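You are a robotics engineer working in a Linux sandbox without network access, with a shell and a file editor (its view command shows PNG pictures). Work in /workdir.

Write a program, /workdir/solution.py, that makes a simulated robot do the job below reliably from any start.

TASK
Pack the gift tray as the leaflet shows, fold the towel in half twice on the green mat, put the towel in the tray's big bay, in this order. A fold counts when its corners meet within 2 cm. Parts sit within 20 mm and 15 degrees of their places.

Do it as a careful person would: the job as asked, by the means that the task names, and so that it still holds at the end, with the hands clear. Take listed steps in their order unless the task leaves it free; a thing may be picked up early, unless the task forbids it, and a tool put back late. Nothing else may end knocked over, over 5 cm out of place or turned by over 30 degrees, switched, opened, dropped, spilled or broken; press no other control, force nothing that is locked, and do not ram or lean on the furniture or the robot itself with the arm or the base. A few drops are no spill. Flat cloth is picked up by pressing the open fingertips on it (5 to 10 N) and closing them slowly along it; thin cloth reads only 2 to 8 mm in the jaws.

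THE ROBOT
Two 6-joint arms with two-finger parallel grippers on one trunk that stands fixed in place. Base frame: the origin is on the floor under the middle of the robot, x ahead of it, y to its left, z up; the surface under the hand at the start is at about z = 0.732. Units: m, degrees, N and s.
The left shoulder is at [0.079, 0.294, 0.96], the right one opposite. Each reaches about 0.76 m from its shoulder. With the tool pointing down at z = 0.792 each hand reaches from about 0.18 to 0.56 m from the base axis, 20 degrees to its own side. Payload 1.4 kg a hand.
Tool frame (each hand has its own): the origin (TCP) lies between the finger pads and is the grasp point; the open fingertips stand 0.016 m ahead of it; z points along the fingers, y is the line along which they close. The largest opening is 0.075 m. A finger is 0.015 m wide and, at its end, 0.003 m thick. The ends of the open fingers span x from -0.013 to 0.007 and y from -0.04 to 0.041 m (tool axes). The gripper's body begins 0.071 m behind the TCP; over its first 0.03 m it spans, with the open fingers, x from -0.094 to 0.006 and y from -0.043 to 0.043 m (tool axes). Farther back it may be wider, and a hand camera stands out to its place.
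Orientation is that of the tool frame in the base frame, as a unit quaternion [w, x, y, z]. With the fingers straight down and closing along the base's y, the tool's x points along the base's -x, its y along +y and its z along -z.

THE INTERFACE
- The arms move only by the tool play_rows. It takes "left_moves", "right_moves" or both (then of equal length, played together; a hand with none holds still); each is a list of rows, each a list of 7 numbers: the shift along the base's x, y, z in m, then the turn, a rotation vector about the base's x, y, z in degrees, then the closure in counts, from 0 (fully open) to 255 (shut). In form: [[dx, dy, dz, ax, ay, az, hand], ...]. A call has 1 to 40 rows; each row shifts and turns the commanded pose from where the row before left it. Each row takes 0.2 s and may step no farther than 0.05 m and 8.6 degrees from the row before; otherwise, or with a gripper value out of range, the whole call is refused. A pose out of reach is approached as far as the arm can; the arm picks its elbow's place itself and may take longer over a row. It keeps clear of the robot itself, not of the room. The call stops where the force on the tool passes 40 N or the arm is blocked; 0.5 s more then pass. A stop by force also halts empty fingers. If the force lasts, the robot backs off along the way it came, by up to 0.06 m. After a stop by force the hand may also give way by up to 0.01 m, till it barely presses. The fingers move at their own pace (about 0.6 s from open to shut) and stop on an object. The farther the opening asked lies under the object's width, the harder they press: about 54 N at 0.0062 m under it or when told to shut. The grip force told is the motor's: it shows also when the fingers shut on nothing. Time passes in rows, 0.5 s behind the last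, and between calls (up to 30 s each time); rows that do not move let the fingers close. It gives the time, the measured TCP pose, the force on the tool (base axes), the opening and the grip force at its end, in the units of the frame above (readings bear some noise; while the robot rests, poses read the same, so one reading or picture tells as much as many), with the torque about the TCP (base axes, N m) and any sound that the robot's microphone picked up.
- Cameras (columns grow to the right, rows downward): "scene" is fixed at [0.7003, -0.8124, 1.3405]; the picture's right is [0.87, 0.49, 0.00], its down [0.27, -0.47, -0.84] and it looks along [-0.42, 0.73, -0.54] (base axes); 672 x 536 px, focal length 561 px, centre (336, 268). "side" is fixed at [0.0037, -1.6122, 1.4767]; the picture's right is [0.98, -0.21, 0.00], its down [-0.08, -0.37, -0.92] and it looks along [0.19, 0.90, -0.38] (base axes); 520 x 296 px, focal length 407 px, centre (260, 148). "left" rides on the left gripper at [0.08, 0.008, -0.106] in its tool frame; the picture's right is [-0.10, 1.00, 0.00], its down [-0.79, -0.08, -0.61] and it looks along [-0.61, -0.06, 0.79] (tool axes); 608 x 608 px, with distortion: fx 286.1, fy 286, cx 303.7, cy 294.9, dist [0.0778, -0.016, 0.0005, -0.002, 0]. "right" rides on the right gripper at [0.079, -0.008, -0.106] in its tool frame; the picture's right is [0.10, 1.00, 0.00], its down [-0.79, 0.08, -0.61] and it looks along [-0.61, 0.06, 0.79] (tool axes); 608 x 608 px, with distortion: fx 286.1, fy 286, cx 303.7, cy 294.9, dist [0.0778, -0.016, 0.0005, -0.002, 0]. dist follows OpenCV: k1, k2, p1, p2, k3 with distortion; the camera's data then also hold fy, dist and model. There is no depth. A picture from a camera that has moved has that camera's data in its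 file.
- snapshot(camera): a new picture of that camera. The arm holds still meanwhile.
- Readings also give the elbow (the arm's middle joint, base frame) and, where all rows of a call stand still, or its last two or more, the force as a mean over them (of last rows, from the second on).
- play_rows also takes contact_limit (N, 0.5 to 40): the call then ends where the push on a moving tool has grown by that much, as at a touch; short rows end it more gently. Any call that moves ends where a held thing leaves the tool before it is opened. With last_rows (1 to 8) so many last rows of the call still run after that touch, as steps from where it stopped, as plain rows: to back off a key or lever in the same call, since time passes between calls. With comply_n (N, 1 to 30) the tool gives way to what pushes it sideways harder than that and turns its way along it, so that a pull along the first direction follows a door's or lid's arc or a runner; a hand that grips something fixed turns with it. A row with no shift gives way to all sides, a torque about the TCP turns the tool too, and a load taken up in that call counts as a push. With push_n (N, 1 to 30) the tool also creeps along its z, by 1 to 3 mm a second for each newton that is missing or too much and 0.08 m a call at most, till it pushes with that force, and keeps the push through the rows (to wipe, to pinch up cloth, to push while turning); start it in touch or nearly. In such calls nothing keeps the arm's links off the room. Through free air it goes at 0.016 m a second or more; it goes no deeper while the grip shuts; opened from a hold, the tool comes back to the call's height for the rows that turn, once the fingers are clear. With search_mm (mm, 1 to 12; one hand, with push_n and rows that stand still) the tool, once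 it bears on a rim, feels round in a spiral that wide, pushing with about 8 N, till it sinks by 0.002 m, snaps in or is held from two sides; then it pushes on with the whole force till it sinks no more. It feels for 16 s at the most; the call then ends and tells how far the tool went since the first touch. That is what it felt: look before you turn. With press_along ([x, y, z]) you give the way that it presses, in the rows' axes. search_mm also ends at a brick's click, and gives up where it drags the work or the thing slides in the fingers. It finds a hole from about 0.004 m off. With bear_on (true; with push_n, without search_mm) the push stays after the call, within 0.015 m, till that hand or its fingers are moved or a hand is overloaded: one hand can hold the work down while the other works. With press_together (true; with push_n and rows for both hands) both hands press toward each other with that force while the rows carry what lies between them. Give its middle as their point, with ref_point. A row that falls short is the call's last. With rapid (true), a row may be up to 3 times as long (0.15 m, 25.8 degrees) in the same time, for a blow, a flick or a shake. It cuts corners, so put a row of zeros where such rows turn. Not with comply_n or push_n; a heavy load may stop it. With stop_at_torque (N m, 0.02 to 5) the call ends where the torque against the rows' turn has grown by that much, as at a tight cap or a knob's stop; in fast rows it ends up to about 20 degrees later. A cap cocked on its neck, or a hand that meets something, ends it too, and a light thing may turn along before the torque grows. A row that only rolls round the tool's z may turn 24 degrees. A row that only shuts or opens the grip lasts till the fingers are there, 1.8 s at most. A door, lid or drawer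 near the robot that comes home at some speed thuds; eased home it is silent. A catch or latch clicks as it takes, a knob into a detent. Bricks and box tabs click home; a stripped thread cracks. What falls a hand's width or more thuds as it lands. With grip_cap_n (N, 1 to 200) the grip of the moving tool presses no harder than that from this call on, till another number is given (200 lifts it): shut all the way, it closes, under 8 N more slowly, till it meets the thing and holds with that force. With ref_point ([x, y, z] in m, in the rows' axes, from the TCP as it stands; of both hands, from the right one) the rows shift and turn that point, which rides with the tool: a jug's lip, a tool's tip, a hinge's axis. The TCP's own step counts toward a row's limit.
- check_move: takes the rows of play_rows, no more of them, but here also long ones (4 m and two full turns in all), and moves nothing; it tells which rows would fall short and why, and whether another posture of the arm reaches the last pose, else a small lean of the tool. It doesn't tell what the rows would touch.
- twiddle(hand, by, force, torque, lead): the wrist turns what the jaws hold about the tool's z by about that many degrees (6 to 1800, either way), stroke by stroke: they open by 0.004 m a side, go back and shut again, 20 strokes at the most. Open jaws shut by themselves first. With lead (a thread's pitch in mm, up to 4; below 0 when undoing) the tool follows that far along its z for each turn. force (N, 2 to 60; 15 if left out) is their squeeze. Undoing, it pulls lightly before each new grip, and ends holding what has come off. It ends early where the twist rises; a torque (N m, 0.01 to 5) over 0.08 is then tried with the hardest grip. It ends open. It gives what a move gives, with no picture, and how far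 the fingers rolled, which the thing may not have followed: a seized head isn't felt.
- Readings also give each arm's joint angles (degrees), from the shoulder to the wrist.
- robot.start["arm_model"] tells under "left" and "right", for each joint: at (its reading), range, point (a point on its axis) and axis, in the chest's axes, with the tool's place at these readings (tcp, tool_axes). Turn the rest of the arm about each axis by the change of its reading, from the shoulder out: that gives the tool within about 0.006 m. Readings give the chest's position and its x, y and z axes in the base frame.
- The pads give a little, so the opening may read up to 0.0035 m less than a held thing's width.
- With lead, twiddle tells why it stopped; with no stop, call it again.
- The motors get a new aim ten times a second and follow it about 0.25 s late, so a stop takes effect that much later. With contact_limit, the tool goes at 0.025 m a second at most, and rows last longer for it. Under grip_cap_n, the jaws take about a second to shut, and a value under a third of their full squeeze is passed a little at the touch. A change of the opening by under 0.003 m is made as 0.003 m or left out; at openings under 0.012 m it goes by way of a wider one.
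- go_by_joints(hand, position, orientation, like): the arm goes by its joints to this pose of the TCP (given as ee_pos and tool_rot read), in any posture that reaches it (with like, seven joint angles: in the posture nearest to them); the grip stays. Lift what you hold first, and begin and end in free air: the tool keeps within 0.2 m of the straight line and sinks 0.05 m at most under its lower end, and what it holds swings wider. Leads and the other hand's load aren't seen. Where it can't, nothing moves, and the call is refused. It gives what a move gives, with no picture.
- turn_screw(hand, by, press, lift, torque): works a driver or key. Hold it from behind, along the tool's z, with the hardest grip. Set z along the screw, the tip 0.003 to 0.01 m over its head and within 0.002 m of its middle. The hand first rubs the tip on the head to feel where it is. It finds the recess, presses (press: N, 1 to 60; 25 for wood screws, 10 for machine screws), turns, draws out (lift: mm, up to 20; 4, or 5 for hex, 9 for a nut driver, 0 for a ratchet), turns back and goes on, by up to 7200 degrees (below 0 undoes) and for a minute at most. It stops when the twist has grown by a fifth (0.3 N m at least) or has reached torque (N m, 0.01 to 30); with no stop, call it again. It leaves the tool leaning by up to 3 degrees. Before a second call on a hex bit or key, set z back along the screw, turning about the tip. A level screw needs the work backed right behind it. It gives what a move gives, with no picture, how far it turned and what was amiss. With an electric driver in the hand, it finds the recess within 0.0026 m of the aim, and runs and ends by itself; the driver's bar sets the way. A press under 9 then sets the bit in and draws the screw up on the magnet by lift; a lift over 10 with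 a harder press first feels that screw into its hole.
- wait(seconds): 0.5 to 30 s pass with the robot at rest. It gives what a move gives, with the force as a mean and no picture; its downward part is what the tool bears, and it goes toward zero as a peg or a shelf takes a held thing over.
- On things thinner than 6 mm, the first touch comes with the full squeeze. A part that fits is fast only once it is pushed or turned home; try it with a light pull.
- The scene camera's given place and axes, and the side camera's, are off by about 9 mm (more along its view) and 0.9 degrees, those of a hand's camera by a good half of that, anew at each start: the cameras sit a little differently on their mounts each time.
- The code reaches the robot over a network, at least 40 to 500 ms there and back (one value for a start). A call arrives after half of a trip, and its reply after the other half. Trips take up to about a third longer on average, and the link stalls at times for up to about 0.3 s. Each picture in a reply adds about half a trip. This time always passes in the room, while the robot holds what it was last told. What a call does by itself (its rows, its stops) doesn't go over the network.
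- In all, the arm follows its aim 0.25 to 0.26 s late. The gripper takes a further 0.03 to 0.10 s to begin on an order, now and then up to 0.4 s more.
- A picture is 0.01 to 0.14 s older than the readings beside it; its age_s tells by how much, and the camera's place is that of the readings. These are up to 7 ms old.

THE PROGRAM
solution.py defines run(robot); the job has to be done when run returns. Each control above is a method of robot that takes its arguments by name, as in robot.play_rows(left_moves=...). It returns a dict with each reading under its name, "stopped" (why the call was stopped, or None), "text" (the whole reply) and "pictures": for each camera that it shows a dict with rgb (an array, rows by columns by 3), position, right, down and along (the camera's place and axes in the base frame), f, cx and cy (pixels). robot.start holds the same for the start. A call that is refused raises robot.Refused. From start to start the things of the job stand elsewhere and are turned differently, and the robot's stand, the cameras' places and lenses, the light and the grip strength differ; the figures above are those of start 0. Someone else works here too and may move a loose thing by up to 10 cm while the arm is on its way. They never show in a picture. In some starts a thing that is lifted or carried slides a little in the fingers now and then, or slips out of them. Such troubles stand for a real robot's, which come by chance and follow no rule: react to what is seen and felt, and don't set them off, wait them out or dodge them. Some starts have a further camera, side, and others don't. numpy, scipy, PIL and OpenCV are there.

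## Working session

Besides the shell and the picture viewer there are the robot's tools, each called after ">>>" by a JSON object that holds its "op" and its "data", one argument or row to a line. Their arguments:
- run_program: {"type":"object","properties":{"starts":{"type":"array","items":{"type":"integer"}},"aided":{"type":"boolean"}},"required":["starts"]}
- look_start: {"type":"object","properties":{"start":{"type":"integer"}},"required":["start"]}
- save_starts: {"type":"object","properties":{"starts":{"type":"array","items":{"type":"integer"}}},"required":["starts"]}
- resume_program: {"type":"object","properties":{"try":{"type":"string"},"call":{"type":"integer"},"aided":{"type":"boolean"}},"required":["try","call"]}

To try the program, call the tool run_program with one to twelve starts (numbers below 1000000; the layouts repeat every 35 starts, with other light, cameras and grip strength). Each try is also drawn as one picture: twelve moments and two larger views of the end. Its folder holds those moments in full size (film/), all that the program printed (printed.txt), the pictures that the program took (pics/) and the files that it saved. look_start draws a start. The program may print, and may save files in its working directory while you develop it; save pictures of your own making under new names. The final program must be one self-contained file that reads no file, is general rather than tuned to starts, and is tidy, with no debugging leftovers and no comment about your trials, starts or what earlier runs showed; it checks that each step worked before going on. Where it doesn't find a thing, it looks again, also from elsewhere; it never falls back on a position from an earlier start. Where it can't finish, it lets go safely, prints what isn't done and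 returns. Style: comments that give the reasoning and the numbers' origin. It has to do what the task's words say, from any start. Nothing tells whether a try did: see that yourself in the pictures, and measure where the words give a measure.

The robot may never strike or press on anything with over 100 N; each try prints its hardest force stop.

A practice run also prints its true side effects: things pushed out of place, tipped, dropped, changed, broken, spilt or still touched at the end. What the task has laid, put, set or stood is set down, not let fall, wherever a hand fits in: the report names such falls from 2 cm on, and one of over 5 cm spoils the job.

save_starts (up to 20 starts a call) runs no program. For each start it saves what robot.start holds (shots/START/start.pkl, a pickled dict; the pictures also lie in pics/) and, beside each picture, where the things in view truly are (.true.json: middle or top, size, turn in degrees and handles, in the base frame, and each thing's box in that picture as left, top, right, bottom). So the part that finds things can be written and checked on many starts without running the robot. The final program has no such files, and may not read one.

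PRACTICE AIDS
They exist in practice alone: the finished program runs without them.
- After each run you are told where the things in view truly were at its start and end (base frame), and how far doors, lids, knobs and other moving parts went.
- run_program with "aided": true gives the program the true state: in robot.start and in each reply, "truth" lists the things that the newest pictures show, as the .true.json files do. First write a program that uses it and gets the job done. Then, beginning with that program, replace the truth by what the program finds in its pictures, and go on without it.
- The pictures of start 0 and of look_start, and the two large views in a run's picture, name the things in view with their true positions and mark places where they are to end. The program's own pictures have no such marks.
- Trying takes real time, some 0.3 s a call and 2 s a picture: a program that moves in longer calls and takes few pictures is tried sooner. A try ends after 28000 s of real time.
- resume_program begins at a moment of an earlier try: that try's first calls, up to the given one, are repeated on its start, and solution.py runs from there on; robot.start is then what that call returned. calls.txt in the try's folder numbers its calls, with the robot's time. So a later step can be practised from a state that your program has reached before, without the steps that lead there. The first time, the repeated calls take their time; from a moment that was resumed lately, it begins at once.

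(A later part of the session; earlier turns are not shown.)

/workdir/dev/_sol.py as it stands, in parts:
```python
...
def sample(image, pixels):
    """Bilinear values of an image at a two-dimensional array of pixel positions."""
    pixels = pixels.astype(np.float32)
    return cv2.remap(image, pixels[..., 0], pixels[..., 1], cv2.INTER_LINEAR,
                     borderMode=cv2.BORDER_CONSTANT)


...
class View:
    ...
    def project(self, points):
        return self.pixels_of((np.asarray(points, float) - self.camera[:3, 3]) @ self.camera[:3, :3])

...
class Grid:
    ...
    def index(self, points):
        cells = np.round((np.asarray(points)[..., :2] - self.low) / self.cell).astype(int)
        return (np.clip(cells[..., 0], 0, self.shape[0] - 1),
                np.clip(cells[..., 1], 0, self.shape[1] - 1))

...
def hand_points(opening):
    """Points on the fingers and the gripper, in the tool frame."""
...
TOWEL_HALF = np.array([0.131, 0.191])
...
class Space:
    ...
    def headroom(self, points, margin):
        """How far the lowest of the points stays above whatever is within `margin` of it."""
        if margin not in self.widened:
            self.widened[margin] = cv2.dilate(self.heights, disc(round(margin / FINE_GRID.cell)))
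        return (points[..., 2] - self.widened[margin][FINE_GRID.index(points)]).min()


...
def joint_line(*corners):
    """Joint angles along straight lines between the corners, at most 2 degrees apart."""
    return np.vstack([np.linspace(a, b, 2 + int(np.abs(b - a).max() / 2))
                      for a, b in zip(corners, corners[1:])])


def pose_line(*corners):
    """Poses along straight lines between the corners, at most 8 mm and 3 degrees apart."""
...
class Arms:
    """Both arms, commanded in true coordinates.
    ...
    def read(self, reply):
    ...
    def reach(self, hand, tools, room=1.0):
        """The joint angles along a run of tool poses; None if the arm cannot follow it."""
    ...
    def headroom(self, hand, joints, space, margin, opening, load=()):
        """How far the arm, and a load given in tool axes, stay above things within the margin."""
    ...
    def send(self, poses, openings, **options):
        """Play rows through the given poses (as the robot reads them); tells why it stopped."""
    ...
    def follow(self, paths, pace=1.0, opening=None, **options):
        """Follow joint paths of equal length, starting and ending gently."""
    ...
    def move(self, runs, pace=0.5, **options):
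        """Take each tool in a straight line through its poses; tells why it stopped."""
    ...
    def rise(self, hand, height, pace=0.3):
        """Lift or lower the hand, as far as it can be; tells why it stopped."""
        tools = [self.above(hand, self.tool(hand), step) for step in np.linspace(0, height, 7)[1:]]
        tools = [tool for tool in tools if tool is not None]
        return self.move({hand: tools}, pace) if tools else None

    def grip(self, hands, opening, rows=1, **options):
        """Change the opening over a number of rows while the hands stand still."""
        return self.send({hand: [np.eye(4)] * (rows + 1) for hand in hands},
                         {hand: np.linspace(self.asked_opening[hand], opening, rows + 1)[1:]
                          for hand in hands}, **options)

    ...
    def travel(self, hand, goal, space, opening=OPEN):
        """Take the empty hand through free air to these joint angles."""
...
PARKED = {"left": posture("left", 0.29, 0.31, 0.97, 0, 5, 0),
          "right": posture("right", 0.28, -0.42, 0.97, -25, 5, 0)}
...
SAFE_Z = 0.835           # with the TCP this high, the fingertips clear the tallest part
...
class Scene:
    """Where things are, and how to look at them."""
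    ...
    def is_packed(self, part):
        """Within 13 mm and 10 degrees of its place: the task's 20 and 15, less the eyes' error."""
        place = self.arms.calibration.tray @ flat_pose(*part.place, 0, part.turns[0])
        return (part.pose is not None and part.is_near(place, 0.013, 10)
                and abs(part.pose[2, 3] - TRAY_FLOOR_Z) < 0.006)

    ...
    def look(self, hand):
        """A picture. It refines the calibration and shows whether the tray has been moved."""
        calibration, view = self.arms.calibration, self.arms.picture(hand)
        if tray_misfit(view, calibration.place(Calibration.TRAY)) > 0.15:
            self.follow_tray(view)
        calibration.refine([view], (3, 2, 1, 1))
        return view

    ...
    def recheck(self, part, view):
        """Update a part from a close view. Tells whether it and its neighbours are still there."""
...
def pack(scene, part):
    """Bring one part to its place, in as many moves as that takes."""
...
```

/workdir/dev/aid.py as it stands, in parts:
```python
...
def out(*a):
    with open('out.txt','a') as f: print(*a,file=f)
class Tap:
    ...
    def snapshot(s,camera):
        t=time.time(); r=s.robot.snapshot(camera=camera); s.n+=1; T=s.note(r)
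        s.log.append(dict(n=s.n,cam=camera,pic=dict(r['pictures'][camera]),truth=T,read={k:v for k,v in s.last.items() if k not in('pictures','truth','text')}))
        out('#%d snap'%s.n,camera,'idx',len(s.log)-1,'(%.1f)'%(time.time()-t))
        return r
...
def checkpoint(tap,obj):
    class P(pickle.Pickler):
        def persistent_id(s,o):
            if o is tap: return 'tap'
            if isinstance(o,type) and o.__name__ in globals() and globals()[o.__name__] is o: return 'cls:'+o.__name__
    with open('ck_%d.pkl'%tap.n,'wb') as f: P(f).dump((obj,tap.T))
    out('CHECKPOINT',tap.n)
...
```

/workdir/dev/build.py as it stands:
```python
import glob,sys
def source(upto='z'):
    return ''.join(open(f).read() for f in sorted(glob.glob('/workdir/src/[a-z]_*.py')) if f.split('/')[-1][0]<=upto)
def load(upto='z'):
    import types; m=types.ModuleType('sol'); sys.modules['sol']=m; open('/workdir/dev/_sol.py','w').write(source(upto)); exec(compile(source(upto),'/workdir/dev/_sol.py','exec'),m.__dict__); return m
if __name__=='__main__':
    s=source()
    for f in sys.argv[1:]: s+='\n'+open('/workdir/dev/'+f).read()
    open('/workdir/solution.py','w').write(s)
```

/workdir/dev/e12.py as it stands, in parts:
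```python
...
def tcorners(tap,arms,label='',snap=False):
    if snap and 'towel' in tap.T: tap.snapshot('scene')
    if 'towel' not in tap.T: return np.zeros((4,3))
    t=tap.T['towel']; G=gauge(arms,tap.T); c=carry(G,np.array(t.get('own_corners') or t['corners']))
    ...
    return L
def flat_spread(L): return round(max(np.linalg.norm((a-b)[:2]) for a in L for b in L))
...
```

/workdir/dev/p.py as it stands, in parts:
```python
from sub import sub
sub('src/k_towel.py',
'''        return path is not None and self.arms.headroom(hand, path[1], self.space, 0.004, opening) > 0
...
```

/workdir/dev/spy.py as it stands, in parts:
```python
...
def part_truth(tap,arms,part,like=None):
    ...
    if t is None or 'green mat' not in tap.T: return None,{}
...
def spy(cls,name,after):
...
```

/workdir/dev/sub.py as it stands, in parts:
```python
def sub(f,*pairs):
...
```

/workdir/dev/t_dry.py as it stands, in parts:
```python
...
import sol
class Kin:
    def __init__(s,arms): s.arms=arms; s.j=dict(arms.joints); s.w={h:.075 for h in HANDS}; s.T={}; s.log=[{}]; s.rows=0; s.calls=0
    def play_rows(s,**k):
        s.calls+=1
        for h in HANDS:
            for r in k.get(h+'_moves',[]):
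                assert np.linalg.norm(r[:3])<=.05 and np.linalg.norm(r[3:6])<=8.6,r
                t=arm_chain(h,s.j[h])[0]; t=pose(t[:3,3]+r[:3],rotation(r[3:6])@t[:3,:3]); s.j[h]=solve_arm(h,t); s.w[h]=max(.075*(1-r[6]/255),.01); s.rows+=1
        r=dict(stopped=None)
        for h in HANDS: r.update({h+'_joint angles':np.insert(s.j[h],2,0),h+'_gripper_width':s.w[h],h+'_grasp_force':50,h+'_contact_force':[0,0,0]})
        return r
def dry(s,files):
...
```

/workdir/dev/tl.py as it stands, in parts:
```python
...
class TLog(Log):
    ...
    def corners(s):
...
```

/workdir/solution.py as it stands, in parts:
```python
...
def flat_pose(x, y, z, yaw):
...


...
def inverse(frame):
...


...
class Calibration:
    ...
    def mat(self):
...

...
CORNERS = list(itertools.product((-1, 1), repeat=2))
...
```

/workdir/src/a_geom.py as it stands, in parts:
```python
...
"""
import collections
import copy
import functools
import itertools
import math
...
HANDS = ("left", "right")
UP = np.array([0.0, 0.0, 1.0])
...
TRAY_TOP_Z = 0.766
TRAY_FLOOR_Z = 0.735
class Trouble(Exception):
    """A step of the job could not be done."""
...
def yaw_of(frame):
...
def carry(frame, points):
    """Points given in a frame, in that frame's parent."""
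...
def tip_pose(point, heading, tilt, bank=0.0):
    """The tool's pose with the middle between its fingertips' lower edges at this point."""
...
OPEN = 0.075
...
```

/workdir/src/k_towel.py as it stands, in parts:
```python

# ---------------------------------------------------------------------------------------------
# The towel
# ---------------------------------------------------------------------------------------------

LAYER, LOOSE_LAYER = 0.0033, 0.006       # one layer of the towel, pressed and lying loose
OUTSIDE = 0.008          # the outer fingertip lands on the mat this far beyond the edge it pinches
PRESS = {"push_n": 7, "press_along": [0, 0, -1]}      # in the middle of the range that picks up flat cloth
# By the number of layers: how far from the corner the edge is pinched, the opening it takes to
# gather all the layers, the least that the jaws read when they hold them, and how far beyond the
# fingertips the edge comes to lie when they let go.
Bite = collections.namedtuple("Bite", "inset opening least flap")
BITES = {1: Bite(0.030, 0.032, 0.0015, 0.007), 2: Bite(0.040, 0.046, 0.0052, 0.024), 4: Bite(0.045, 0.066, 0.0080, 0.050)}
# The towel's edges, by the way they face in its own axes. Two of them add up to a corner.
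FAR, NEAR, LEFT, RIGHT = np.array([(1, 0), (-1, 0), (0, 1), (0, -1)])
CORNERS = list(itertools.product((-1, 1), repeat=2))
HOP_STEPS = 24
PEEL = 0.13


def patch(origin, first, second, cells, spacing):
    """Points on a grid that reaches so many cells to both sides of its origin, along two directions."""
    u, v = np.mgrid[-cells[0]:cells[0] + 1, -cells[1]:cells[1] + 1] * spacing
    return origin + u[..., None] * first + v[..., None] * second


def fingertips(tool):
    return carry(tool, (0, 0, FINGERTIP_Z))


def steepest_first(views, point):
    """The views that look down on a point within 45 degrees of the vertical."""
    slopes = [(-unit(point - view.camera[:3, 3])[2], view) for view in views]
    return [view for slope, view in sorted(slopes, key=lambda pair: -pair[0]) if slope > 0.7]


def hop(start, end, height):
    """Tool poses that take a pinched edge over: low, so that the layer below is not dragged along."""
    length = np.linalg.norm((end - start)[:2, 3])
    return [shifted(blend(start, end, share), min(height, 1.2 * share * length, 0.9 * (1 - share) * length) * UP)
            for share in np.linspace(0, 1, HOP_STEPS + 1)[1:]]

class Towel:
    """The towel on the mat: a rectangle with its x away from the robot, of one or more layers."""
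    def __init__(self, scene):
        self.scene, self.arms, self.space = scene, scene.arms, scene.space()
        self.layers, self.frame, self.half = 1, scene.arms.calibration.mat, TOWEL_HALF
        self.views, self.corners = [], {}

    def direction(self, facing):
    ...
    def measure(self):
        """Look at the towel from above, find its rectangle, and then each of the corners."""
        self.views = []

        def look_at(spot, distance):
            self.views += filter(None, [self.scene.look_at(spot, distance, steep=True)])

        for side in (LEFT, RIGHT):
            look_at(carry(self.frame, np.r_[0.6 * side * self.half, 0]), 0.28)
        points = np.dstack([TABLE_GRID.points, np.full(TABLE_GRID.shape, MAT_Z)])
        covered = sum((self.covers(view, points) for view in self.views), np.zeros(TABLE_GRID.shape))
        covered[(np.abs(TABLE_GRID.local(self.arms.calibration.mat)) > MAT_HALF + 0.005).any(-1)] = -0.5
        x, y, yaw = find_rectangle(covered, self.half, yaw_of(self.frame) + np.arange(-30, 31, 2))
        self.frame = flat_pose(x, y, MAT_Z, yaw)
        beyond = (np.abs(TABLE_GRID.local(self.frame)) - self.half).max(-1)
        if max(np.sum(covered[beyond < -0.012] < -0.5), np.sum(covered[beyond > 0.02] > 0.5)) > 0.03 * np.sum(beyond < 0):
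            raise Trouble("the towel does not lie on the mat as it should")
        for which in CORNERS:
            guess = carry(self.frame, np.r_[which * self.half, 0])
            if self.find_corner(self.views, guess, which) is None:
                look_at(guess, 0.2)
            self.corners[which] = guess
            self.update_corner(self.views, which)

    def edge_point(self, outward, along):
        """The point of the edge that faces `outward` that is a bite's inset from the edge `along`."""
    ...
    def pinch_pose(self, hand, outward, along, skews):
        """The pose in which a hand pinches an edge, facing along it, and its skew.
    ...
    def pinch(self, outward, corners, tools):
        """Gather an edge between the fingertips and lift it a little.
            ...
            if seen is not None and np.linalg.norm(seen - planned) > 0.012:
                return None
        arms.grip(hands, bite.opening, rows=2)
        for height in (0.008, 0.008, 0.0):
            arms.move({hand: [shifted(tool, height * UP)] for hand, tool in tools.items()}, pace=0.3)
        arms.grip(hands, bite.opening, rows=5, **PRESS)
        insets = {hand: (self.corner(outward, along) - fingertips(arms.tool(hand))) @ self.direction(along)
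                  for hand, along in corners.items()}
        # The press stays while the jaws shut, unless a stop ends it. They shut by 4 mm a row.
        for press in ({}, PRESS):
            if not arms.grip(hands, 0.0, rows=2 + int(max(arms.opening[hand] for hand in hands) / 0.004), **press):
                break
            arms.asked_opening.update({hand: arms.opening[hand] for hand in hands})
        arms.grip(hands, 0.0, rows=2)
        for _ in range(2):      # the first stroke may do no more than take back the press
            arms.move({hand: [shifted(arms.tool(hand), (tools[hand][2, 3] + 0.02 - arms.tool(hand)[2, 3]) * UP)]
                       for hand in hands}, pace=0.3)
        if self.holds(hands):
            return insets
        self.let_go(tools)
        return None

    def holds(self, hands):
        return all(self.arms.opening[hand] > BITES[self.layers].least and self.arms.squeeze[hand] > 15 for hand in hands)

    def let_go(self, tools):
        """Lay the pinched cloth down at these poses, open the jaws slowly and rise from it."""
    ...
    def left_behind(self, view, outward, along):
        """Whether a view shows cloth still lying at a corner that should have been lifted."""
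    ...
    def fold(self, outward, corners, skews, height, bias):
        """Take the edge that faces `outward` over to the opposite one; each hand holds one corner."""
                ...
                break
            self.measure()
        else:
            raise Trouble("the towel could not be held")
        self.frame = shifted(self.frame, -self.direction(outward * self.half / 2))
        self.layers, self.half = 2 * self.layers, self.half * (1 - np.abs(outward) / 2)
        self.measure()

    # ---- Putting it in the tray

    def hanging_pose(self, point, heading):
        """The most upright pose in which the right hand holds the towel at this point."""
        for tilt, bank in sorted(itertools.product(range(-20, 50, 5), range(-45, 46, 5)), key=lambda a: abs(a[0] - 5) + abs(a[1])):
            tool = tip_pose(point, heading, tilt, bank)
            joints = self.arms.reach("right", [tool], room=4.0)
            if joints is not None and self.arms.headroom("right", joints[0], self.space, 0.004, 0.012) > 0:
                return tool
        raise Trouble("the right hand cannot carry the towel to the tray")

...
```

```bash
cd /workdir/dev && cat sub.py && python3 - <<'E'
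from sub import sub
sub('src/k_towel.py',
'''BITES = {1: Bite(0.030, 0.032, 0.0015, 0.007), 2: Bite(0.040, 0.046, 0.0052, 0.024), 4: Bite(0.045, 0.066, 0.0080, 0.050)}''',
'''BITES = {1: Bite(0.030, 0.032, 0.0015, 0.007), 2: Bite(0.040, 0.046, 0.0052, 0.024), 4: Bite(0.050, 0.074, 0.0098, 0.060)}''',
'''HOP_STEPS = 24
PEEL = 0.13
''','''HOP_STEPS = 24
''',
'''        self.scene, self.arms, self.space = scene, scene.arms, scene.space()
        self.layers, self.frame, self.half = 1, scene.arms.calibration.mat, TOWEL_HALF
        self.views, self.corners = [], {}
''','''        self.scene, self.arms = scene, scene.arms
        self.layers, self.half = 1, TOWEL_HALF
        self.frame, self.space, self.views, self.corners = None, None, [], {}
''',
'''        self.views = []

        def look_at''','''        self.space, self.views = self.scene.space(), []

        def look_at''',
'''        # The press stays while the jaws shut, unless a stop ends it. They shut by 4 mm a row.
        for press in ({}, PRESS):
            if not arms.grip(hands, 0.0, rows=2 + int(max(arms.opening[hand] for hand in hands) / 0.004), **press):
                break
            arms.asked_opening.update({hand: arms.opening[hand] for hand in hands})
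        arms.grip(hands, 0.0, rows=2)
''','''        # The press stays while the jaws shut, unless a stop ends it. They shut by 4 mm a row, but
        # under 12 mm by 6: there, the gripper may leave a small step out.
        for press in ({}, PRESS):
            steps = np.r_[np.arange(max(arms.opening[hand] for hand in hands) - 0.004, 0.011, -0.004), 0.006, 0, 0]
            if not arms.send({hand: [np.eye(4)] * (len(steps) + 1) for hand in hands}, dict.fromkeys(hands, steps), **press):
                break
''',
'''self.arms.squeeze[hand] > 15 for''','''self.arms.squeeze[hand] > 5 for''',
'''    # ---- Putting it in the tray
''','''    def fold_first(self):
        """The far edge onto the near one, with both hands.

        The hands part by 6 mm to take up slack. The upper layer is laid a little to the right, as
        the second fold will push its left edge out by 16 mm on the inside of the bend.
        """
        self.frame = self.arms.calibration.mat
        self.measure()
        self.fold(FAR, {"right": RIGHT, "left": LEFT}, range(0, 50, 5), 0.055,
                  {"right": 0.012 * RIGHT + 0.002 * NEAR, "left": 0.006 * RIGHT})

    def fold_second(self):
        """The left end onto the right one, held near its loose corners."""
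        self.fold(LEFT, {"left": NEAR}, [0], 0.08, {"left": 0.001 * RIGHT})

    # ---- Putting it in the tray
''')
s=open('/workdir/src/k_towel.py').read()
s=s[:s.index('    def hanging_pose')]+'''    def hanging_pose(self, point, heading, lean=0):
        """The pose in which the right hand holds the towel at this point, as near to this lean as it can."""
        options = itertools.product(range(-20, 50, 5), range(-45, 46, 5))
        for tilt, bank in sorted(options, key=lambda a: abs(a[0] - 5) + abs(a[1] - lean)):
            tool = tip_pose(point, heading, tilt, bank)
            joints = self.arms.reach("right", [tool], room=4.0)
            if joints is not None and self.arms.headroom("right", joints[0], self.space, 0.004, 0.012) > 0:
                return tool
        raise Trouble("the right hand cannot carry the towel to the tray")

    def try_to_lift(self):
        """Pinch the end with the four corners and peel it up; tells whether the towel hangs from the hand."""
        arms, tools = self.arms, {"right": self.pinch_pose("right", RIGHT, NEAR, [0])[0]}
        spot = self.edge_point(RIGHT, NEAR) + self.direction(0.09 * LEFT)
        peeled, hanging = (self.hanging_pose(spot + height * UP, yaw_of(self.frame)) for height in (0.075, 0.205))
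        if self.pinch(RIGHT, {"right": NEAR}, tools) is None:
            return False
        arms.move({"right": [peeled]}, pace=0.4)
        if self.left_behind(self.scene.look("right"), RIGHT, NEAR) or not self.holds(["right"]):
            self.let_go(tools)
            return False
        arms.move({"right": [hanging]}, pace=0.5)
        return True

    def stow(self):
        """Lay the hanging towel along the big bay, its crease first, so that the corners stay together."""
        arms, tray, bite = self.arms, self.arms.calibration.tray, BITES[self.layers]
        # The towel hangs with its middle under the jaws, and ends with its middle in that of the bay.
        x, y = self.half[1] - bite.flap - 0.003, BAY_MIDDLE[1] - self.half[0] + bite.inset
        way = [(x - 0.125, BAY_MIDDLE[1], 0.2, 0), (x - 0.125, BAY_MIDDLE[1], 0.145, 0), (x, y, 0.028, 12)]
        over, touching, laid = (self.hanging_pose(carry(tray, point), yaw_of(tray) + 90, lean) for *point, lean in way)
        for _ in range(4):
            if self.try_to_lift():
                break
            self.measure()
        else:
            raise Trouble("the folded towel could not be held")
        arms.follow({"right": joint_line(arms.joints["right"], arms.reach("right", [over])[0])}, pace=0.5)
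        arms.move({"right": pose_line(over, touching, laid)[1:]}, pace=0.3)
        self.let_go({"right": laid})
        self.check_stowed()

    def check_stowed(self):
        """The folded towel has to hide its own area of the bay's floor, and nothing of the rim."""
        tray = self.arms.calibration.tray
        view = self.scene.look_at(carry(tray, np.r_[BAY_MIDDLE, 0]), 0.28, steep=True) or self.scene.look("right")
        cells = patch(np.r_[BAY_MIDDLE, TRAY_TOP_Z - TRAY_FLOOR_Z], *np.eye(3)[:2], (53, 37), 0.0025)
        beyond = (np.abs(cells[..., :2] - BAY_MIDDLE) - BAY_HALF).max(-1)
        on_rim, inside = (sample(np.float32(view.blue), view.project(carry(tray, cells - drop * UP))) for drop in (0, 0.008))
        share = inside[beyond < 0].mean() * BAY_HALF.prod() / self.half.prod()
        if on_rim[beyond > 0].mean() > 0.1 or not 0.6 < share < 1.15:      # a sixth of the towel is white
            raise Trouble("the towel does not lie folded in the big bay")
'''
s=s.replace('''HOP_STEPS = 24
''','''HOP_STEPS = 24
BAY_MIDDLE, BAY_HALF = np.array([0.0, 0.090]), np.array([0.130, 0.090])      # the big bay, in the tray's axes
''')
open('/workdir/src/k_towel.py','w').write(s)
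open('/workdir/src/l_job.py','w').write('''

# ---------------------------------------------------------------------------------------------
# The job
# ---------------------------------------------------------------------------------------------

def check_tray(scene):
    """Look over the packed parts, since one may have pushed another, and set right what is amiss."""
    for _ in range(3):
        view = scene.look_at(carry(scene.arms.calibration.tray, (0.02, -0.09, 0)), 0.28, steep=True)
        if view is None or all(scene.recheck(part, view) and scene.is_packed(part) for part in scene.parts):
            return
        for part in scene.parts:
            pack(scene, part)


def withdraw(scene):
    """Set down what a hand still holds, and take both hands well clear."""
    arms, space = scene.arms, scene.space()
    for hand in HANDS:
        with contextlib.suppress(Trouble, arms.robot.Refused):
            if arms.squeeze[hand] > 5:
                arms.rise(hand, 0.015 - space.headroom(carry(arms.tool(hand), hand_points(OPEN)), 0.0), pace=0.2)
                arms.grip([hand], OPEN, rows=4)
            if arms.tool(hand)[2, 3] < SAFE_Z - 0.01:
                arms.rise(hand, SAFE_Z - arms.tool(hand)[2, 3])
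            arms.travel(hand, PARKED[hand], space)


def run(robot):
    scene = Scene(Arms(robot))
    towel = Towel(scene)
    steps = [("finding the things", scene.explore)]
    steps += [(f"packing the {part.name}", functools.partial(pack, scene, part)) for part in scene.parts]
    steps += [("checking the tray", functools.partial(check_tray, scene)), ("the first fold", towel.fold_first),
              ("the second fold", towel.fold_second), ("putting the towel in the big bay", towel.stow)]
    try:
        while steps:
            steps[0][1]()
            steps.pop(0)
    except (Trouble, robot.Refused) as trouble:
        print(f"Stopped because {trouble}. Not done: {', '.join(name for name, _ in steps)}.")
    finally:
        withdraw(scene)
''')
sub('src/a_geom.py','import collections\nimport copy\n','import collections\nimport contextlib\nimport copy\n')
E
cat ../src/c_parts.py; cat ev.py
```

```text
def sub(f,*pairs):
    f='/workdir/'+f; s=open(f).read()
    for a,b in zip(pairs[::2],pairs[1::2]):
        assert s.count(a)==1,(f,a,s.count(a)); s=s.replace(a,b)
    open(f,'w').write(s)


# ---------------------------------------------------------------------------------------------
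# The parts: shapes (mm), grips, and their places as the leaflet shows them
# ---------------------------------------------------------------------------------------------

def rounded_box(half_x, half_y, low, high, radius):
    directions = unit(np.array([d for d in itertools.product((0, 1), repeat=3) if any(d)], float))
    corner = np.array([half_x, half_y, (high - low) / 2]) - radius + radius * directions
    return np.vstack([corner * signs for signs in itertools.product((-1, 1), repeat=3)]) + (
        0, 0, (low + high) / 2)


def turned_shape(*profile):
    """A body of revolution from (radius, height) pairs."""
    angles = np.radians(np.arange(0, 360, 15))
    return np.vstack([np.c_[r * np.cos(angles), r * np.sin(angles), np.full(len(angles), z)]
                      for r, z in profile])


# The right slide, toe towards +x, measured from its silhouettes. The sole: x, its right and left
# edge, its bottom and top.
SOLE = np.array([(-94.5, -7, 7, 2, 26), (-91, -17.5, 18, 1, 26), (-84, -24, 24, 0, 25),
                 (-72, -28.5, 28.5, 0, 23), (-55, -29, 29, 0, 21.5), (-35, -29, 28.5, 0, 21),
                 (-15, -32, 30.5, 0, 21), (10, -35.5, 35, 0, 21), (33, -37, 38, 0, 21),
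                 (55, -36, 38, 0, 22.5), (70, -32, 35, 0.5, 24), (82, -26, 30, 2.5, 26),
                 (90, -17, 22.5, 4, 27.5), (94.5, -3.5, 11.5, 4.5, 28.5)])
# Its side: share of its height, and how far it is drawn in there.
SOLE_SIDE = np.array([(0, 4), (0.2, 1.5), (0.5, 0), (0.8, 0.5), (1, 4)])
# The strap's rear and front arch: x and y of the right foot, of the left foot, x and z of the top.
STRAP = np.array([(-14, -30, -11, 31, -12, 61), (54, -32, 51, 37, 42, 41)])


def slide_pieces(side):
    pieces = []
    for rows in (SOLE[:6], SOLE[5:8], SOLE[7:]):       # the waist is hollow, each stretch convex
        pieces.append(np.array([(x * (1 - inset / 94.5), y, low + share * (high - low))
                                for x, right, left, low, high in rows for share, inset in SOLE_SIDE
                                for y in (right + inset * (left - right) / 56,
                                          left - inset * (left - right) / 56)]))
    across = (1 - np.cos(np.radians(np.arange(0, 181, 15)))) / 2
    rise = np.sin(np.radians(np.arange(0, 181, 15)))
    arches = []
    for x0, y0, x1, y1, top_x, top_z in STRAP:
        xs = x0 + (x1 - x0) * across
        arches.append(np.c_[xs + (top_x - (x0 + x1) / 2) * rise, y0 + (y1 - y0) * across,
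                            20 + (top_z - 20) * rise ** 0.8])
    return [("foam", piece * (1, side, 1)) for piece in pieces + [np.vstack(arches)]]


PINCH = np.array([0.0, 0.0, 0.010])       # 6 to 8 mm from the fingertip, whichever way it is tilted
WIDEST_GRIP = 0.069
# A hand that cannot stand square to a part takes it askew; the closing jaws then turn the part.
SKEWS, SKEW_COST = (0, -12, 12, -24, 24), 0.5
TILTS = 120      # the grips of one pinch, 3 degrees apart


class Part:
    """A thing to be packed: convex pieces of one colour each, listed from the bottom up.

    A pinch is (x, y, z, heading of the hand, skew, cost). `turns` are the turns about the vertical
    that leave the part looking as the leaflet shows it, `topples` the ways it may fall over.
    `place` is its x and y in the tray, how far along y from there it is best let down, and how
    far along y it is then pushed to leave room for the next part.
    """

    def __init__(self, name, pieces, pinches, turns, topples, place):
        self.name, self.turns, self.topples = name, turns, topples
        self.pieces = [(colour, corners * 1e-3) for colour, corners in pieces]
        self.corners = np.vstack([corners for _, corners in self.pieces])
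        self.middle = (self.corners.min(0) + self.corners.max(0)) / 2
        self.radius = np.linalg.norm(self.corners - self.middle, axis=1).max()
        self.colours = list(dict.fromkeys(colour for colour, _ in pieces))
        self.soft = "foam" in self.colours
        self.place, self.aim = np.array([place[:2], (place[0], place[1] + place[2])]) * 1e-3
        self.nudge = place[3] * 1e-3
        self.faces = [spatial.ConvexHull(corners).equations for _, corners in self.pieces]
        cloud = box_surface(self.corners.min(0), self.corners.max(0), 0.012)
        self.surface = np.unique(self.corners[spatial.cKDTree(self.corners).query(cloud)[1]], axis=0)
        # A grip is the tool's pose in the part's frame: a pinch, with the hand turned by any
        # angle about the line along which it closes.
        tilts = np.array([pose(-axes @ PINCH, axes) for axes in (tool_axes(0, 3 * k) for k in range(TILTS))])
        self.grips = np.vstack([flat_pose(x * 1e-3, y * 1e-3, z * 1e-3, heading + skew) @ tilts
                                for x, y, z, heading, skew, _ in pinches])
        self.grip_costs = np.repeat([cost + abs(skew) * SKEW_COST for *_, skew, cost in pinches], TILTS)
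        # For each grip, the one that it ends as once the jaws have turned the part square.
        square = [pinches.index((*pinch[:4], 0, pinch[5])) for pinch in pinches]
        self.holds = (np.array(square)[:, None] * TILTS + np.arange(TILTS)).ravel()
        self.pose = None         # None while it is not known where the part lies
        self.hint = None         # then, about where it was last
        self.false_alarms = 0    # how often it was missed in a picture and found in its old place

    def solids(self, frame=None):
        return [carry(self.pose if frame is None else frame, corners) for _, corners in self.pieces]

    def lose(self):
        self.pose, self.hint = None, carry(self.pose, self.middle)

    def is_near(self, frame, distance, angle):
        """Whether the part lies as in this frame, or turned so that it looks the same."""
        gaps = [gap(self.pose, frame @ flat_pose(0, 0, 0, turn - self.turns[0])) for turn in self.turns]
        return any(d < distance and a < angle for d, a in gaps)

    @functools.lru_cache(maxsize=None)
    def width(self, grip):
        """The opening at which the pads meet the part; infinite if more than the pads would."""
        tool = self.grips[grip]
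        body, pads = carry(tool, GRIPPER_POINTS), carry(tool, hand_points(0.0)[len(GRIPPER_POINTS):] * (1, 0, 1))
        extent = 0.0
        for faces in self.faces:
            if (body @ faces[:, :3].T + faces[:, 3]).max(1).min() < 0.002:
                return math.inf
            # Where the lines through the pads, along which they close, enter and leave the piece.
            slopes = faces[:, :3] @ tool[:3, 1] + 1e-9
            cuts = -(pads @ faces[:, :3].T + faces[:, 3]) / slopes
            low, high = cuts[:, slopes < 0].max(1), cuts[:, slopes > 0].min(1)
            extent = max(extent, np.max(np.maximum(-low, high), where=low < high, initial=0.0))
        return 2 * extent if 2 * extent <= WIDEST_GRIP else math.inf


def box_pinches(half_x, half_y, heights):
    """Across the length or the width, at the middle or, to reach further, nearer one end."""
    pinches = []
    for heading, along in ((0, half_x), (90, half_y), (180, half_x), (270, half_y)):
        for share, (z, cost), skew in itertools.product((0, 0.35, 0.65), heights, SKEWS):
            x, y, _ = rot_z(heading) @ (-share * along, 0, 0)
            pinches.append((x, y, z, heading, skew, cost + 5 * share))
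    return pinches


def make_parts():
    """The parts in the leaflet's order. The tray's x points from the slides' heels to their toes."""
    # A slide is held by its sole, as near the strap (and its centre of weight) as the hand fits.
    waist = [(x, 0, 14, heading, 0, abs(x + 26) / 12)
             for x in (-10, -18, -26, -36, -48, -60, -72) for heading in (0, 180)]
    waist += [(x, 0, 16, heading, skew, x / 10) for x in (74, 80) for heading in (0, 180) for skew in SKEWS]
    soap = [("soap", rounded_box(30, 21, 0, 26, 5)), ("label", rounded_box(29, 11.5, 25.6, 26, 0))]
    brush = [("red", rounded_box(29.5, 16.5, 0, 10.5, 4.5)), ("bristles", rounded_box(26.5, 14.5, 10, 24, 0))]
    bottle = [("yellow", turned_shape((13.5, 0), (15.3, 1.5), (15.3, 50), (10, 58.5))),
              ("cap", turned_shape((10, 58.5), (10, 72)))]
    round_body = [(0, 0, z, heading, 0, cost) for z, cost in ((45, 0), (30, 1))
                  for heading in range(0, 360, 15)]
    slide_topples, box_topples = [rot_x(90), rot_x(-90), rot_x(180)], [rot_x(90), rot_y(90), rot_x(180)]
    return [Part("left slide", slide_pieces(-1), waist, [0], slide_topples, (-30, -52, 2, 0)),
            Part("right slide", slide_pieces(1), waist, [0], slide_topples, (-30, -138, 4, 0)),
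            Part("soap", soap, box_pinches(30, 21, ((14, 0), (20, 0.5))), [90, 270], box_topples, (102, -41, -2, 0)),
            Part("brush", brush, box_pinches(30, 17, ((11, 0),)), [90, 270], box_topples, (102, -108, -6, 7)),
            Part("bottle", bottle, round_body, range(0, 360, 15), [rot_y(90)], (102, -161, 4, 0))]
import sys,re,glob
for f in sorted(glob.glob(f'/workdir/runs/{sys.argv[1]}_*/out.txt')):
    print(f.split('/')[-2]); n=''
    for l in open(f):
        if l[0]=='#': n=l.split()[0]
        m=re.search(r'err \[(.*?)\] yaw (\S+) truetilt (\d+)',l)
        bad=m and (max(abs(float(x)) for x in m[1].split())>5 or abs(float(m[2]))>5 or int(m[3])>5)
        if bad or 'stopped' in l or 'held thing' in l or l.startswith(('SEARCH','TROUBLE','Trace','SLID','FAILED','LOSE','PLAN NONE','EXAMINED','TUG','!')) or ' False ' in l: print('  ',n,l.strip()[:170] if l[0]!='#' else l.strip()[-110:])
    print('   last',n)
```

```bash
cd /workdir/dev && sed -i 's/^def run(robot):$/real_run=run\ndef run(robot):/' aid.py && cat > e15.py <<'E'
# the whole job, with logs
import resource
SC=[]
spy(Scene,'__init__',lambda s,a,r,t:SC.append(s))
def rss(): return resource.getrusage(resource.RUSAGE_SELF).ru_maxrss//1024
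spy(Scene,'explore',lambda s,a,r,t:(checkpoint(s.arms.robot,s),out('RSS',rss())))
_pack=pack
def pack(sc,p): _pack(sc,p); checkpoint(sc.arms.robot,sc)
def _f1(T,a,r,t): L=tcorners(T.arms.robot,T.arms); out('F1',(L[1]-L[0])[:2].round(),(L[2]-L[3])[:2].round()); checkpoint(T.arms.robot,T)
def _f2(T,a,r,t): L=tcorners(T.arms.robot,T.arms); out('F2',(L[1:]-L[0])[:,:2].round().astype(int).tolist(),flat_spread(L)); checkpoint(T.arms.robot,T)
def _st(T,a,r,t): L=tcorners(T.arms.robot,T.arms); out('FS',(L[1:]-L[0])[:,:2].round().astype(int).tolist(),flat_spread(L))
spy(Towel,'fold_first',_f1); spy(Towel,'fold_second',_f2); spy(Towel,'stow',_st)
def experiment(tap,arms):
    try: real_run(tap)
    except Exception: out(traceback.format_exc()); print(traceback.format_exc()[-300:])
    out('RSS',rss()); tap.snapshot('scene'); sc=SC[0]; txt=[]
    for p in sc.parts:
        F,t=part_truth(tap,sc.arms,p)
        if F is not None: F=inverse(sc.arms.calibration.tray)@F; txt+=[p.name,((F[:2,3]-p.place)*1e3).round(),round(yaw_of(F))]
    out('PARTS',*txt); return sc.arms
E
cat > t_dry2.py <<'E'
from t_dry import *
Scene.look=lambda s,h:None; Towel.find_edge=lambda *a:None; Towel.update_corner=lambda *a:None; Towel.left_behind=lambda *a:False; Towel.check_stowed=lambda s:None
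def measure(T):
    T.space=T.scene.space()
    if T.layers==1: T.frame=T.arms.calibration.mat@flat_pose(-.003,-.003,0,3.5)
    T.corners={w:carry(T.frame,np.r_[w*T.half,0]) for w in CORNERS}
Towel.measure=measure
for s in map(int,sys.argv[1:]):
    sc,_=dry(s,[]); T=Towel(sc); t=time.time()
    try: T.fold_first(); T.fold_second(); T.stow(); withdraw(sc); print(s,'ok',sc.arms.robot.calls,'%.0fs'%(time.time()-t))
    except Trouble as e: print(s,e)
E
python3 t_dry2.py 0 34 11 3 1 2 12 18 7 26 5 21 19 23; cd .. && python3 dev/build.py aid.py spy.py e12.py e15.py && python3 -c "
import ast;ast.parse(open('/workdir/solution.py').read())"
```

```text
Traceback (most recent call last):
  File "/workdir/dev/t_dry2.py", line 10, in <module>
    try: T.fold_first(); T.fold_second(); T.stow(); withdraw(sc); print(s,'ok',sc.arms.robot.calls,'%.0fs'%(time.time()-t))
                                                    ~~~~~~~~^^^^
  File "/workdir/dev/_sol.py", line 2458, in withdraw
    with contextlib.suppress(Trouble, arms.robot.Refused):
                                      ^^^^^^^^^^^^^^^^^^
AttributeError: 'Kin' object has no attribute 'Refused'
```

```bash
cd /workdir/dev && sed -i 's/^class Kin:$/class Kin:\n    Refused=KeyError/' t_dry.py && python3 t_dry2.py 0 34 11 3 1 2 12 18 7 26 5 21 19 23
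```

```text
0 ok 60 1s
34 ok 60 1s
11 ok 60 1s
3 ok 60 1s
1 ok 60 1s
2 ok 60 1s
12 ok 60 1s
18 ok 60 1s
7 ok 60 1s
26 ok 60 1s
5 ok 60 1s
21 ok 60 1s
19 ok 60 1s
23 ok 60 1s
```

>>> {"op": "run_program", "data": {
  "starts": [10,21,23,14,15,16,17,19,20],
  "aided": true
}}

```text
start 10: the program ran to its end; ended at 188 s after 79 calls; force stops 0; side effects: none; picture: runs/031_start10/film.png
truly, at the start (base frame, m): blue left-foot slide middle [0.286, 0.369, 0.761], turned -124.0 degrees; blue right-foot slide middle [0.329, 0.203, 0.761], turned -86.0 degrees; soap bar middle [0.615, 0.219, 0.743], turned -51.0 degrees; nail brush middle [0.439, 0.337, 0.743], turned 28.0 degrees; bubble bath middle [0.596, 0.344, 0.766], turned 105.0 degrees; towel middle [0.395, -0.064, 0.735], its own corners [[0.27, -0.267, 0.735], [0.532, -0.251, 0.736], [0.514, 0.131, 0.735], [0.252, 0.115, 0.735]], 100% lying open; green mat top [0.395, -0.065, 0.732], turned -90.0 degrees; tray's big bay top [0.395, -0.4, 0.735], turned -90.0 degrees
truly, at the end (base frame, m): blue left-foot slide middle [0.227, 0.394, 0.761], turned -111.0 degrees; blue right-foot slide middle [0.329, 0.203, 0.761], turned -86.0 degrees; soap bar middle [0.615, 0.219, 0.743], turned -51.0 degrees; nail brush middle [0.439, 0.337, 0.743], turned 28.0 degrees; bubble bath middle [0.596, 0.344, 0.766], turned 105.0 degrees; towel middle [0.395, -0.064, 0.735], its own corners [[0.27, -0.267, 0.735], [0.532, -0.251, 0.736], [0.514, 0.131, 0.735], [0.252, 0.115, 0.735]], 100% lying open; green mat top [0.395, -0.065, 0.732], turned -90.0 degrees; tray's big bay top [0.395, -0.4, 0.735], turned -90.0 degrees; gift tray middle [0.395, -0.49, 0.748], turned -90.0 degrees
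Stopped because no hand can take the left slide. Not done: packing the left slide, packing the right slide, packing the soap, packing the brush, packing the bottle, checking the tray, the first fold, the second fold, putting the towel in the big bay.

start 21: the program ran to its end; ended at 531 s after 289 calls; force stops 0; side effects: none; picture: runs/031_start21/film.png
truly, at the start (base frame, m): blue left-foot slide middle [0.415, 0.349, 0.761], turned 88.0 degrees; blue right-foot slide middle [0.435, 0.25, 0.761], turned -92.0 degrees; soap bar middle [0.756, 0.206, 0.743], turned -59.0 degrees; nail brush middle [0.648, 0.307, 0.743], turned 73.0 degrees; bubble bath middle [0.357, 0.434, 0.766], turned 175.0 degrees; towel middle [0.495, -0.014, 0.735], its own corners [[0.37, -0.217, 0.735], [0.632, -0.201, 0.736], [0.614, 0.181, 0.735], [0.352, 0.165, 0.735]], 100% lying open; green mat top [0.495, -0.015, 0.732], turned -90.0 degrees; tray's big bay top [0.495, -0.35, 0.735], turned -90.0 degrees; gift tray middle [0.495, -0.44, 0.748], turned -90.0 degrees
truly, at the end (base frame, m): blue left-foot slide middle [0.469, -0.489, 0.766], turned -89.0 degrees; blue right-foot slide middle [0.468, -0.572, 0.766], turned -90.0 degrees; soap bar middle [0.597, -0.485, 0.748], turned -90.0 degrees; nail brush middle [0.598, -0.552, 0.752], turned 98.0 degrees; bubble bath middle [0.357, 0.434, 0.766], turned 175.0 degrees; towel middle [0.495, -0.014, 0.735], its own corners [[0.37, -0.217, 0.735], [0.632, -0.201, 0.736], [0.614, 0.181, 0.735], [0.352, 0.165, 0.735]], 100% lying open; green mat top [0.495, -0.015, 0.732], turned -90.0 degrees; tray's big bay top [0.495, -0.35, 0.735], turned -90.0 degrees; gift tray middle [0.495, -0.44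, 0.748], turned -90.0 degrees
Stopped because no hand can take the brush. Not done: packing the brush, packing the bottle, checking the tray, the first fold, the second fold, putting the towel in the big bay.

start 23: the program ran to its end; ended at 842 s after 441 calls; force stops 0; side effects: none; picture: runs/031_start23/film.png
truly, at the start (base frame, m): blue left-foot slide middle [0.453, 0.448, 0.761], turned 90.0 degrees; blue right-foot slide middle [0.435, 0.35, 0.761], turned -92.0 degrees; soap bar middle [0.765, 0.276, 0.743], turned 59.0 degrees; nail brush middle [0.647, 0.365, 0.743], turned -54.0 degrees; bubble bath middle [0.51, 0.53, 0.766], turned -95.0 degrees; towel middle [0.495, 0.086, 0.735], its own corners [[0.37, -0.117, 0.735], [0.632, -0.101, 0.736], [0.614, 0.281, 0.735], [0.352, 0.265, 0.735]], 100% lying open; green mat top [0.495, 0.085, 0.732], turned -90.0 degrees; tray's big bay top [0.495, -0.25, 0.735], turned -90.0 degrees
truly, at the end (base frame, m): blue left-foot slide middle [0.467, -0.391, 0.766], turned -91.0 degrees; blue right-foot slide middle [0.468, -0.473, 0.766], turned -90.0 degrees; soap bar middle [0.596, -0.378, 0.748], turned 87.0 degrees; nail brush middle [0.595, -0.449, 0.748], turned -92.0 degrees; bubble bath middle [0.599, -0.5, 0.771], turned 75.0 degrees; towel middle [0.493, -0.249, 0.748], its own corners [[0.581, -0.314, 0.738], [0.584, -0.315, 0.744], [0.592, -0.305, 0.75], [0.58, -0.303, 0.758]], 26% lying open; green mat top [0.495, 0.085, 0.732], turned -90.0 degrees; tray's big bay top [0.495, -0.25, 0.735], turned -90.0 degrees; gift tray middle [0.495, -0.34, 0.748], turned -90.0 degrees; small grey right-foot slide middle [0.555, -0.617, 0.761], turned 93.0 degrees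; yellow tie head middle [0.439, -0.751, 0.737], turned -101.0 degrees

start 14: the program ran to its end; ended at 803 s after 388 calls; force stops 0; side effects: none; picture: runs/031_start14/film.png
truly, at the start (base frame, m): blue left-foot slide middle [0.45, 0.398, 0.761], turned 83.0 degrees; blue right-foot slide middle [0.417, 0.263, 0.761], turned -91.0 degrees; soap bar middle [0.721, 0.227, 0.743], turned -22.0 degrees; nail brush middle [0.627, 0.359, 0.743], turned 144.0 degrees; bubble bath middle [0.574, 0.293, 0.766], turned 179.0 degrees; towel middle [0.445, -0.014, 0.735], its own corners [[0.32, -0.217, 0.735], [0.582, -0.201, 0.736], [0.564, 0.181, 0.735], [0.302, 0.165, 0.735]], 100% lying open; green mat top [0.445, -0.015, 0.732], turned -90.0 degrees; tray's big bay top [0.445, -0.35, 0.735], turned -90.0 degrees
truly, at the end (base frame, m): blue left-foot slide middle [0.412, -0.489, 0.766], turned -91.0 degrees; blue right-foot slide middle [0.414, -0.572, 0.766], turned -90.0 degrees; soap bar middle [0.548, -0.478, 0.748], turned -91.0 degrees; nail brush middle [0.541, -0.548, 0.748], turned 90.0 degrees; bubble bath middle [0.548, -0.595, 0.771], turned 53.0 degrees; towel middle [0.448, -0.359, 0.748], its own corners [[0.541, -0.413, 0.738], [0.552, -0.407, 0.743], [0.548, -0.402, 0.749], [0.543, -0.41, 0.754]], 26% lying open; green mat top [0.445, -0.015, 0.732], turned -90.0 degrees; tray's big bay top [0.445, -0.349, 0.735], turned -90.0 degrees; gift tray middle [0.445, -0.439, 0.748], turned -90.0 degrees; small grey right-foot slide middle [0.505, -0.717, 0.761], turned 93.0 degrees

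start 15: the program ran to its end; ended at 762 s after 381 calls; force stops 0; side effects: none; picture: runs/031_start15/film.png
truly, at the start (base frame, m): blue left-foot slide middle [0.364, 0.379, 0.761], turned 74.0 degrees; blue right-foot slide middle [0.385, 0.25, 0.761], turned -92.0 degrees; soap bar middle [0.551, 0.414, 0.743], turned 110.0 degrees; nail brush middle [0.642, 0.278, 0.743], turned 24.0 degrees; bubble bath middle [0.663, 0.185, 0.766], turned 13.0 degrees; towel middle [0.445, -0.014, 0.735], its own corners [[0.32, -0.217, 0.735], [0.582, -0.201, 0.736], [0.564, 0.181, 0.735], [0.302, 0.165, 0.735]], 100% lying open; green mat top [0.445, -0.015, 0.732], turned -90.0 degrees; tray's big bay top [0.445, -0.35, 0.735], turned -90.0 degrees
truly, at the end (base frame, m): blue left-foot slide middle [0.414, -0.489, 0.766], turned -91.0 degrees; blue right-foot slide middle [0.414, -0.573, 0.766], turned -90.0 degrees; soap bar middle [0.549, -0.476, 0.748], turned 88.0 degrees; nail brush middle [0.544, -0.547, 0.748], turned -90.0 degrees; bubble bath middle [0.546, -0.597, 0.771], turned -83.0 degrees; towel middle [0.448, -0.349, 0.748], its own corners [[0.535, -0.413, 0.738], [0.543, -0.413, 0.743], [0.546, -0.407, 0.748], [0.54, -0.395, 0.756]], 26% lying open; green mat top [0.445, -0.015, 0.732], turned -90.0 degrees; tray's big bay top [0.445, -0.349, 0.735], turned -90.0 degrees; gift tray middle [0.445, -0.439, 0.748], turned -90.0 degrees; small grey right-foot slide middle [0.505, -0.717, 0.761], turned 93.0 degrees

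start 16: the program ran to its end; ended at 889 s after 428 calls; force stops 0; side effects: none; picture: runs/031_start16/film.png
truly, at the start (base frame, m): blue left-foot slide middle [0.316, 0.403, 0.761], turned -104.0 degrees; blue right-foot slide middle [0.318, 0.259, 0.761], turned -106.0 degrees; soap bar middle [0.614, 0.405, 0.743], turned -92.0 degrees; nail brush middle [0.495, 0.425, 0.743], turned 44.0 degrees; bubble bath middle [0.68, 0.288, 0.766], turned -63.0 degrees; towel middle [0.395, -0.014, 0.735], its own corners [[0.27, -0.217, 0.735], [0.532, -0.201, 0.736], [0.514, 0.181, 0.735], [0.252, 0.165, 0.735]], 100% lying open; green mat top [0.395, -0.015, 0.732], turned -90.0 degrees; tray's big bay top [0.395, -0.35, 0.735], turned -90.0 degrees; leaflet middle [0.688, -0.211, 0.863], turned -102.0 degrees; gift tray middle [0.395, -0.44, 0.748], turned -90.0 degrees
truly, at the end (base frame, m): blue left-foot slide middle [0.367, -0.493, 0.766], turned -92.0 degrees; blue right-foot slide middle [0.365, -0.576, 0.766], turned -89.0 degrees; soap bar middle [0.496, -0.48, 0.748], turned -92.0 degrees; nail brush middle [0.498, -0.551, 0.748], turned -91.0 degrees; bubble bath middle [0.497, -0.599, 0.771], turned -178.0 degrees; towel middle [0.392, -0.352, 0.747], its own corners [[0.48, -0.408, 0.738], [0.482, -0.414, 0.743], [0.488, -0.418, 0.748], [0.472, -0.424, 0.752]], 27% lying open; green mat top [0.395, -0.015, 0.732], turned -90.0 degrees; tray's big bay top [0.395, -0.35, 0.735], turned -90.0 degrees; gift tray middle [0.395, -0.44, 0.748], turned -90.0 degrees; small grey right-foot slide middle [0.455, -0.717, 0.761], turned 93.0 degrees

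start 17: the program ran to its end; ended at 711 s after 374 calls; force stops 0; side effects: none; picture: runs/031_start17/film.png
truly, at the start (base frame, m): blue left-foot slide middle [0.311, 0.377, 0.761], turned 94.0 degrees; blue right-foot slide middle [0.313, 0.257, 0.761], turned -103.0 degrees; soap bar middle [0.677, 0.281, 0.743], turned 113.0 degrees; nail brush middle [0.533, 0.341, 0.743], turned 100.0 degrees; bubble bath middle [0.458, 0.277, 0.766], turned -155.0 degrees; towel middle [0.395, -0.014, 0.735], its own corners [[0.27, -0.217, 0.735], [0.532, -0.201, 0.736], [0.514, 0.181, 0.735], [0.252, 0.165, 0.735]], 100% lying open; green mat top [0.395, -0.015, 0.732], turned -90.0 degrees; tray's big bay top [0.395, -0.35, 0.735], turned -90.0 degrees
truly, at the end (base frame, m): blue left-foot slide middle [0.367, -0.492, 0.766], turned -91.0 degrees; blue right-foot slide middle [0.366, -0.573, 0.766], turned -90.0 degrees; soap bar middle [0.497, -0.476, 0.748], turned 88.0 degrees; nail brush middle [0.499, -0.548, 0.748], turned 89.0 degrees; bubble bath middle [0.499, -0.599, 0.771], turned 73.0 degrees; towel middle [0.394, -0.354, 0.748], its own corners [[0.48, -0.417, 0.738], [0.487, -0.415, 0.743], [0.492, -0.412, 0.747], [0.484, -0.419, 0.753]], 26% lying open; green mat top [0.395, -0.015, 0.732], turned -90.0 degrees; tray's big bay top [0.395, -0.35, 0.735], turned -90.0 degrees; gift tray middle [0.395, -0.44, 0.748], turned -90.0 degrees; small grey right-foot slide middle [0.455, -0.717, 0.761], turned 93.0 degrees

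start 19: the program ran to its end; ended at 746 s after 374 calls; force stops 0; side effects: none; picture: runs/031_start19/film.png
truly, at the start (base frame, m): blue left-foot slide middle [0.429, 0.401, 0.761], turned 87.0 degrees; blue right-foot slide middle [0.43, 0.294, 0.761], turned -91.0 degrees; soap bar middle [0.607, 0.363, 0.743], turned -97.0 degrees; nail brush middle [0.734, 0.46, 0.743], turned 3.0 degrees; bubble bath middle [0.485, 0.495, 0.766], turned 53.0 degrees; towel middle [0.495, 0.036, 0.735], its own corners [[0.37, -0.167, 0.735], [0.632, -0.151, 0.736], [0.614, 0.231, 0.735], [0.352, 0.215, 0.735]], 100% lying open; green mat top [0.495, 0.035, 0.732], turned -90.0 degrees; tray's big bay top [0.495, -0.3, 0.735], turned -90.0 degrees
truly, at the end (base frame, m): blue left-foot slide middle [0.466, -0.44, 0.766], turned -91.0 degrees; blue right-foot slide middle [0.466, -0.524, 0.766], turned -91.0 degrees; soap bar middle [0.596, -0.426, 0.748], turned -95.0 degrees; nail brush middle [0.595, -0.497, 0.748], turned -91.0 degrees; bubble bath middle [0.596, -0.548, 0.771], turned -138.0 degrees; towel middle [0.49, -0.307, 0.748], its own corners [[0.578, -0.37, 0.738], [0.587, -0.363, 0.742], [0.592, -0.359, 0.747], [0.583, -0.365, 0.755]], 27% lying open; green mat top [0.495, 0.035, 0.732], turned -90.0 degrees; tray's big bay top [0.495, -0.299, 0.735], turned -90.0 degrees; gift tray middle [0.495, -0.389, 0.748], turned -90.0 degrees; small grey right-foot slide middle [0.555, -0.667, 0.761], turned 93.0 degrees

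start 20: the program ran to its end; ended at 751 s after 368 calls; force stops 0; side effects: none; picture: runs/031_start20/film.png
truly, at the start (base frame, m): blue left-foot slide middle [0.397, 0.309, 0.761], turned 87.0 degrees; blue right-foot slide middle [0.356, 0.19, 0.761], turned -92.0 degrees; soap bar middle [0.749, 0.242, 0.743], turned -20.0 degrees; nail brush middle [0.407, 0.39, 0.743], turned 1.0 degrees; bubble bath middle [0.552, 0.246, 0.766], turned -85.0 degrees; towel middle [0.445, -0.064, 0.735], its own corners [[0.32, -0.267, 0.735], [0.582, -0.251, 0.736], [0.564, 0.131, 0.735], [0.302, 0.115, 0.735]], 100% lying open; green mat top [0.445, -0.065, 0.732], turned -90.0 degrees; tray's big bay top [0.445, -0.4, 0.735], turned -90.0 degrees
truly, at the end (base frame, m): blue left-foot slide middle [0.416, -0.543, 0.766], turned -93.0 degrees; blue right-foot slide middle [0.417, -0.626, 0.766], turned -90.0 degrees; soap bar middle [0.549, -0.526, 0.748], turned -91.0 degrees; nail brush middle [0.547, -0.599, 0.748], turned -91.0 degrees; bubble bath middle [0.547, -0.651, 0.771], turned 166.0 degrees; towel middle [0.447, -0.405, 0.748], its own corners [[0.535, -0.465, 0.738], [0.545, -0.46, 0.743], [0.546, -0.46, 0.749], [0.539, -0.463, 0.754]], 26% lying open; green mat top [0.445, -0.065, 0.732], turned -90.0 degrees; tray's big bay top [0.445, -0.4, 0.735], turned -90.0 degrees; gift tray middle [0.445, -0.49, 0.748], turned -90.0 degrees
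```

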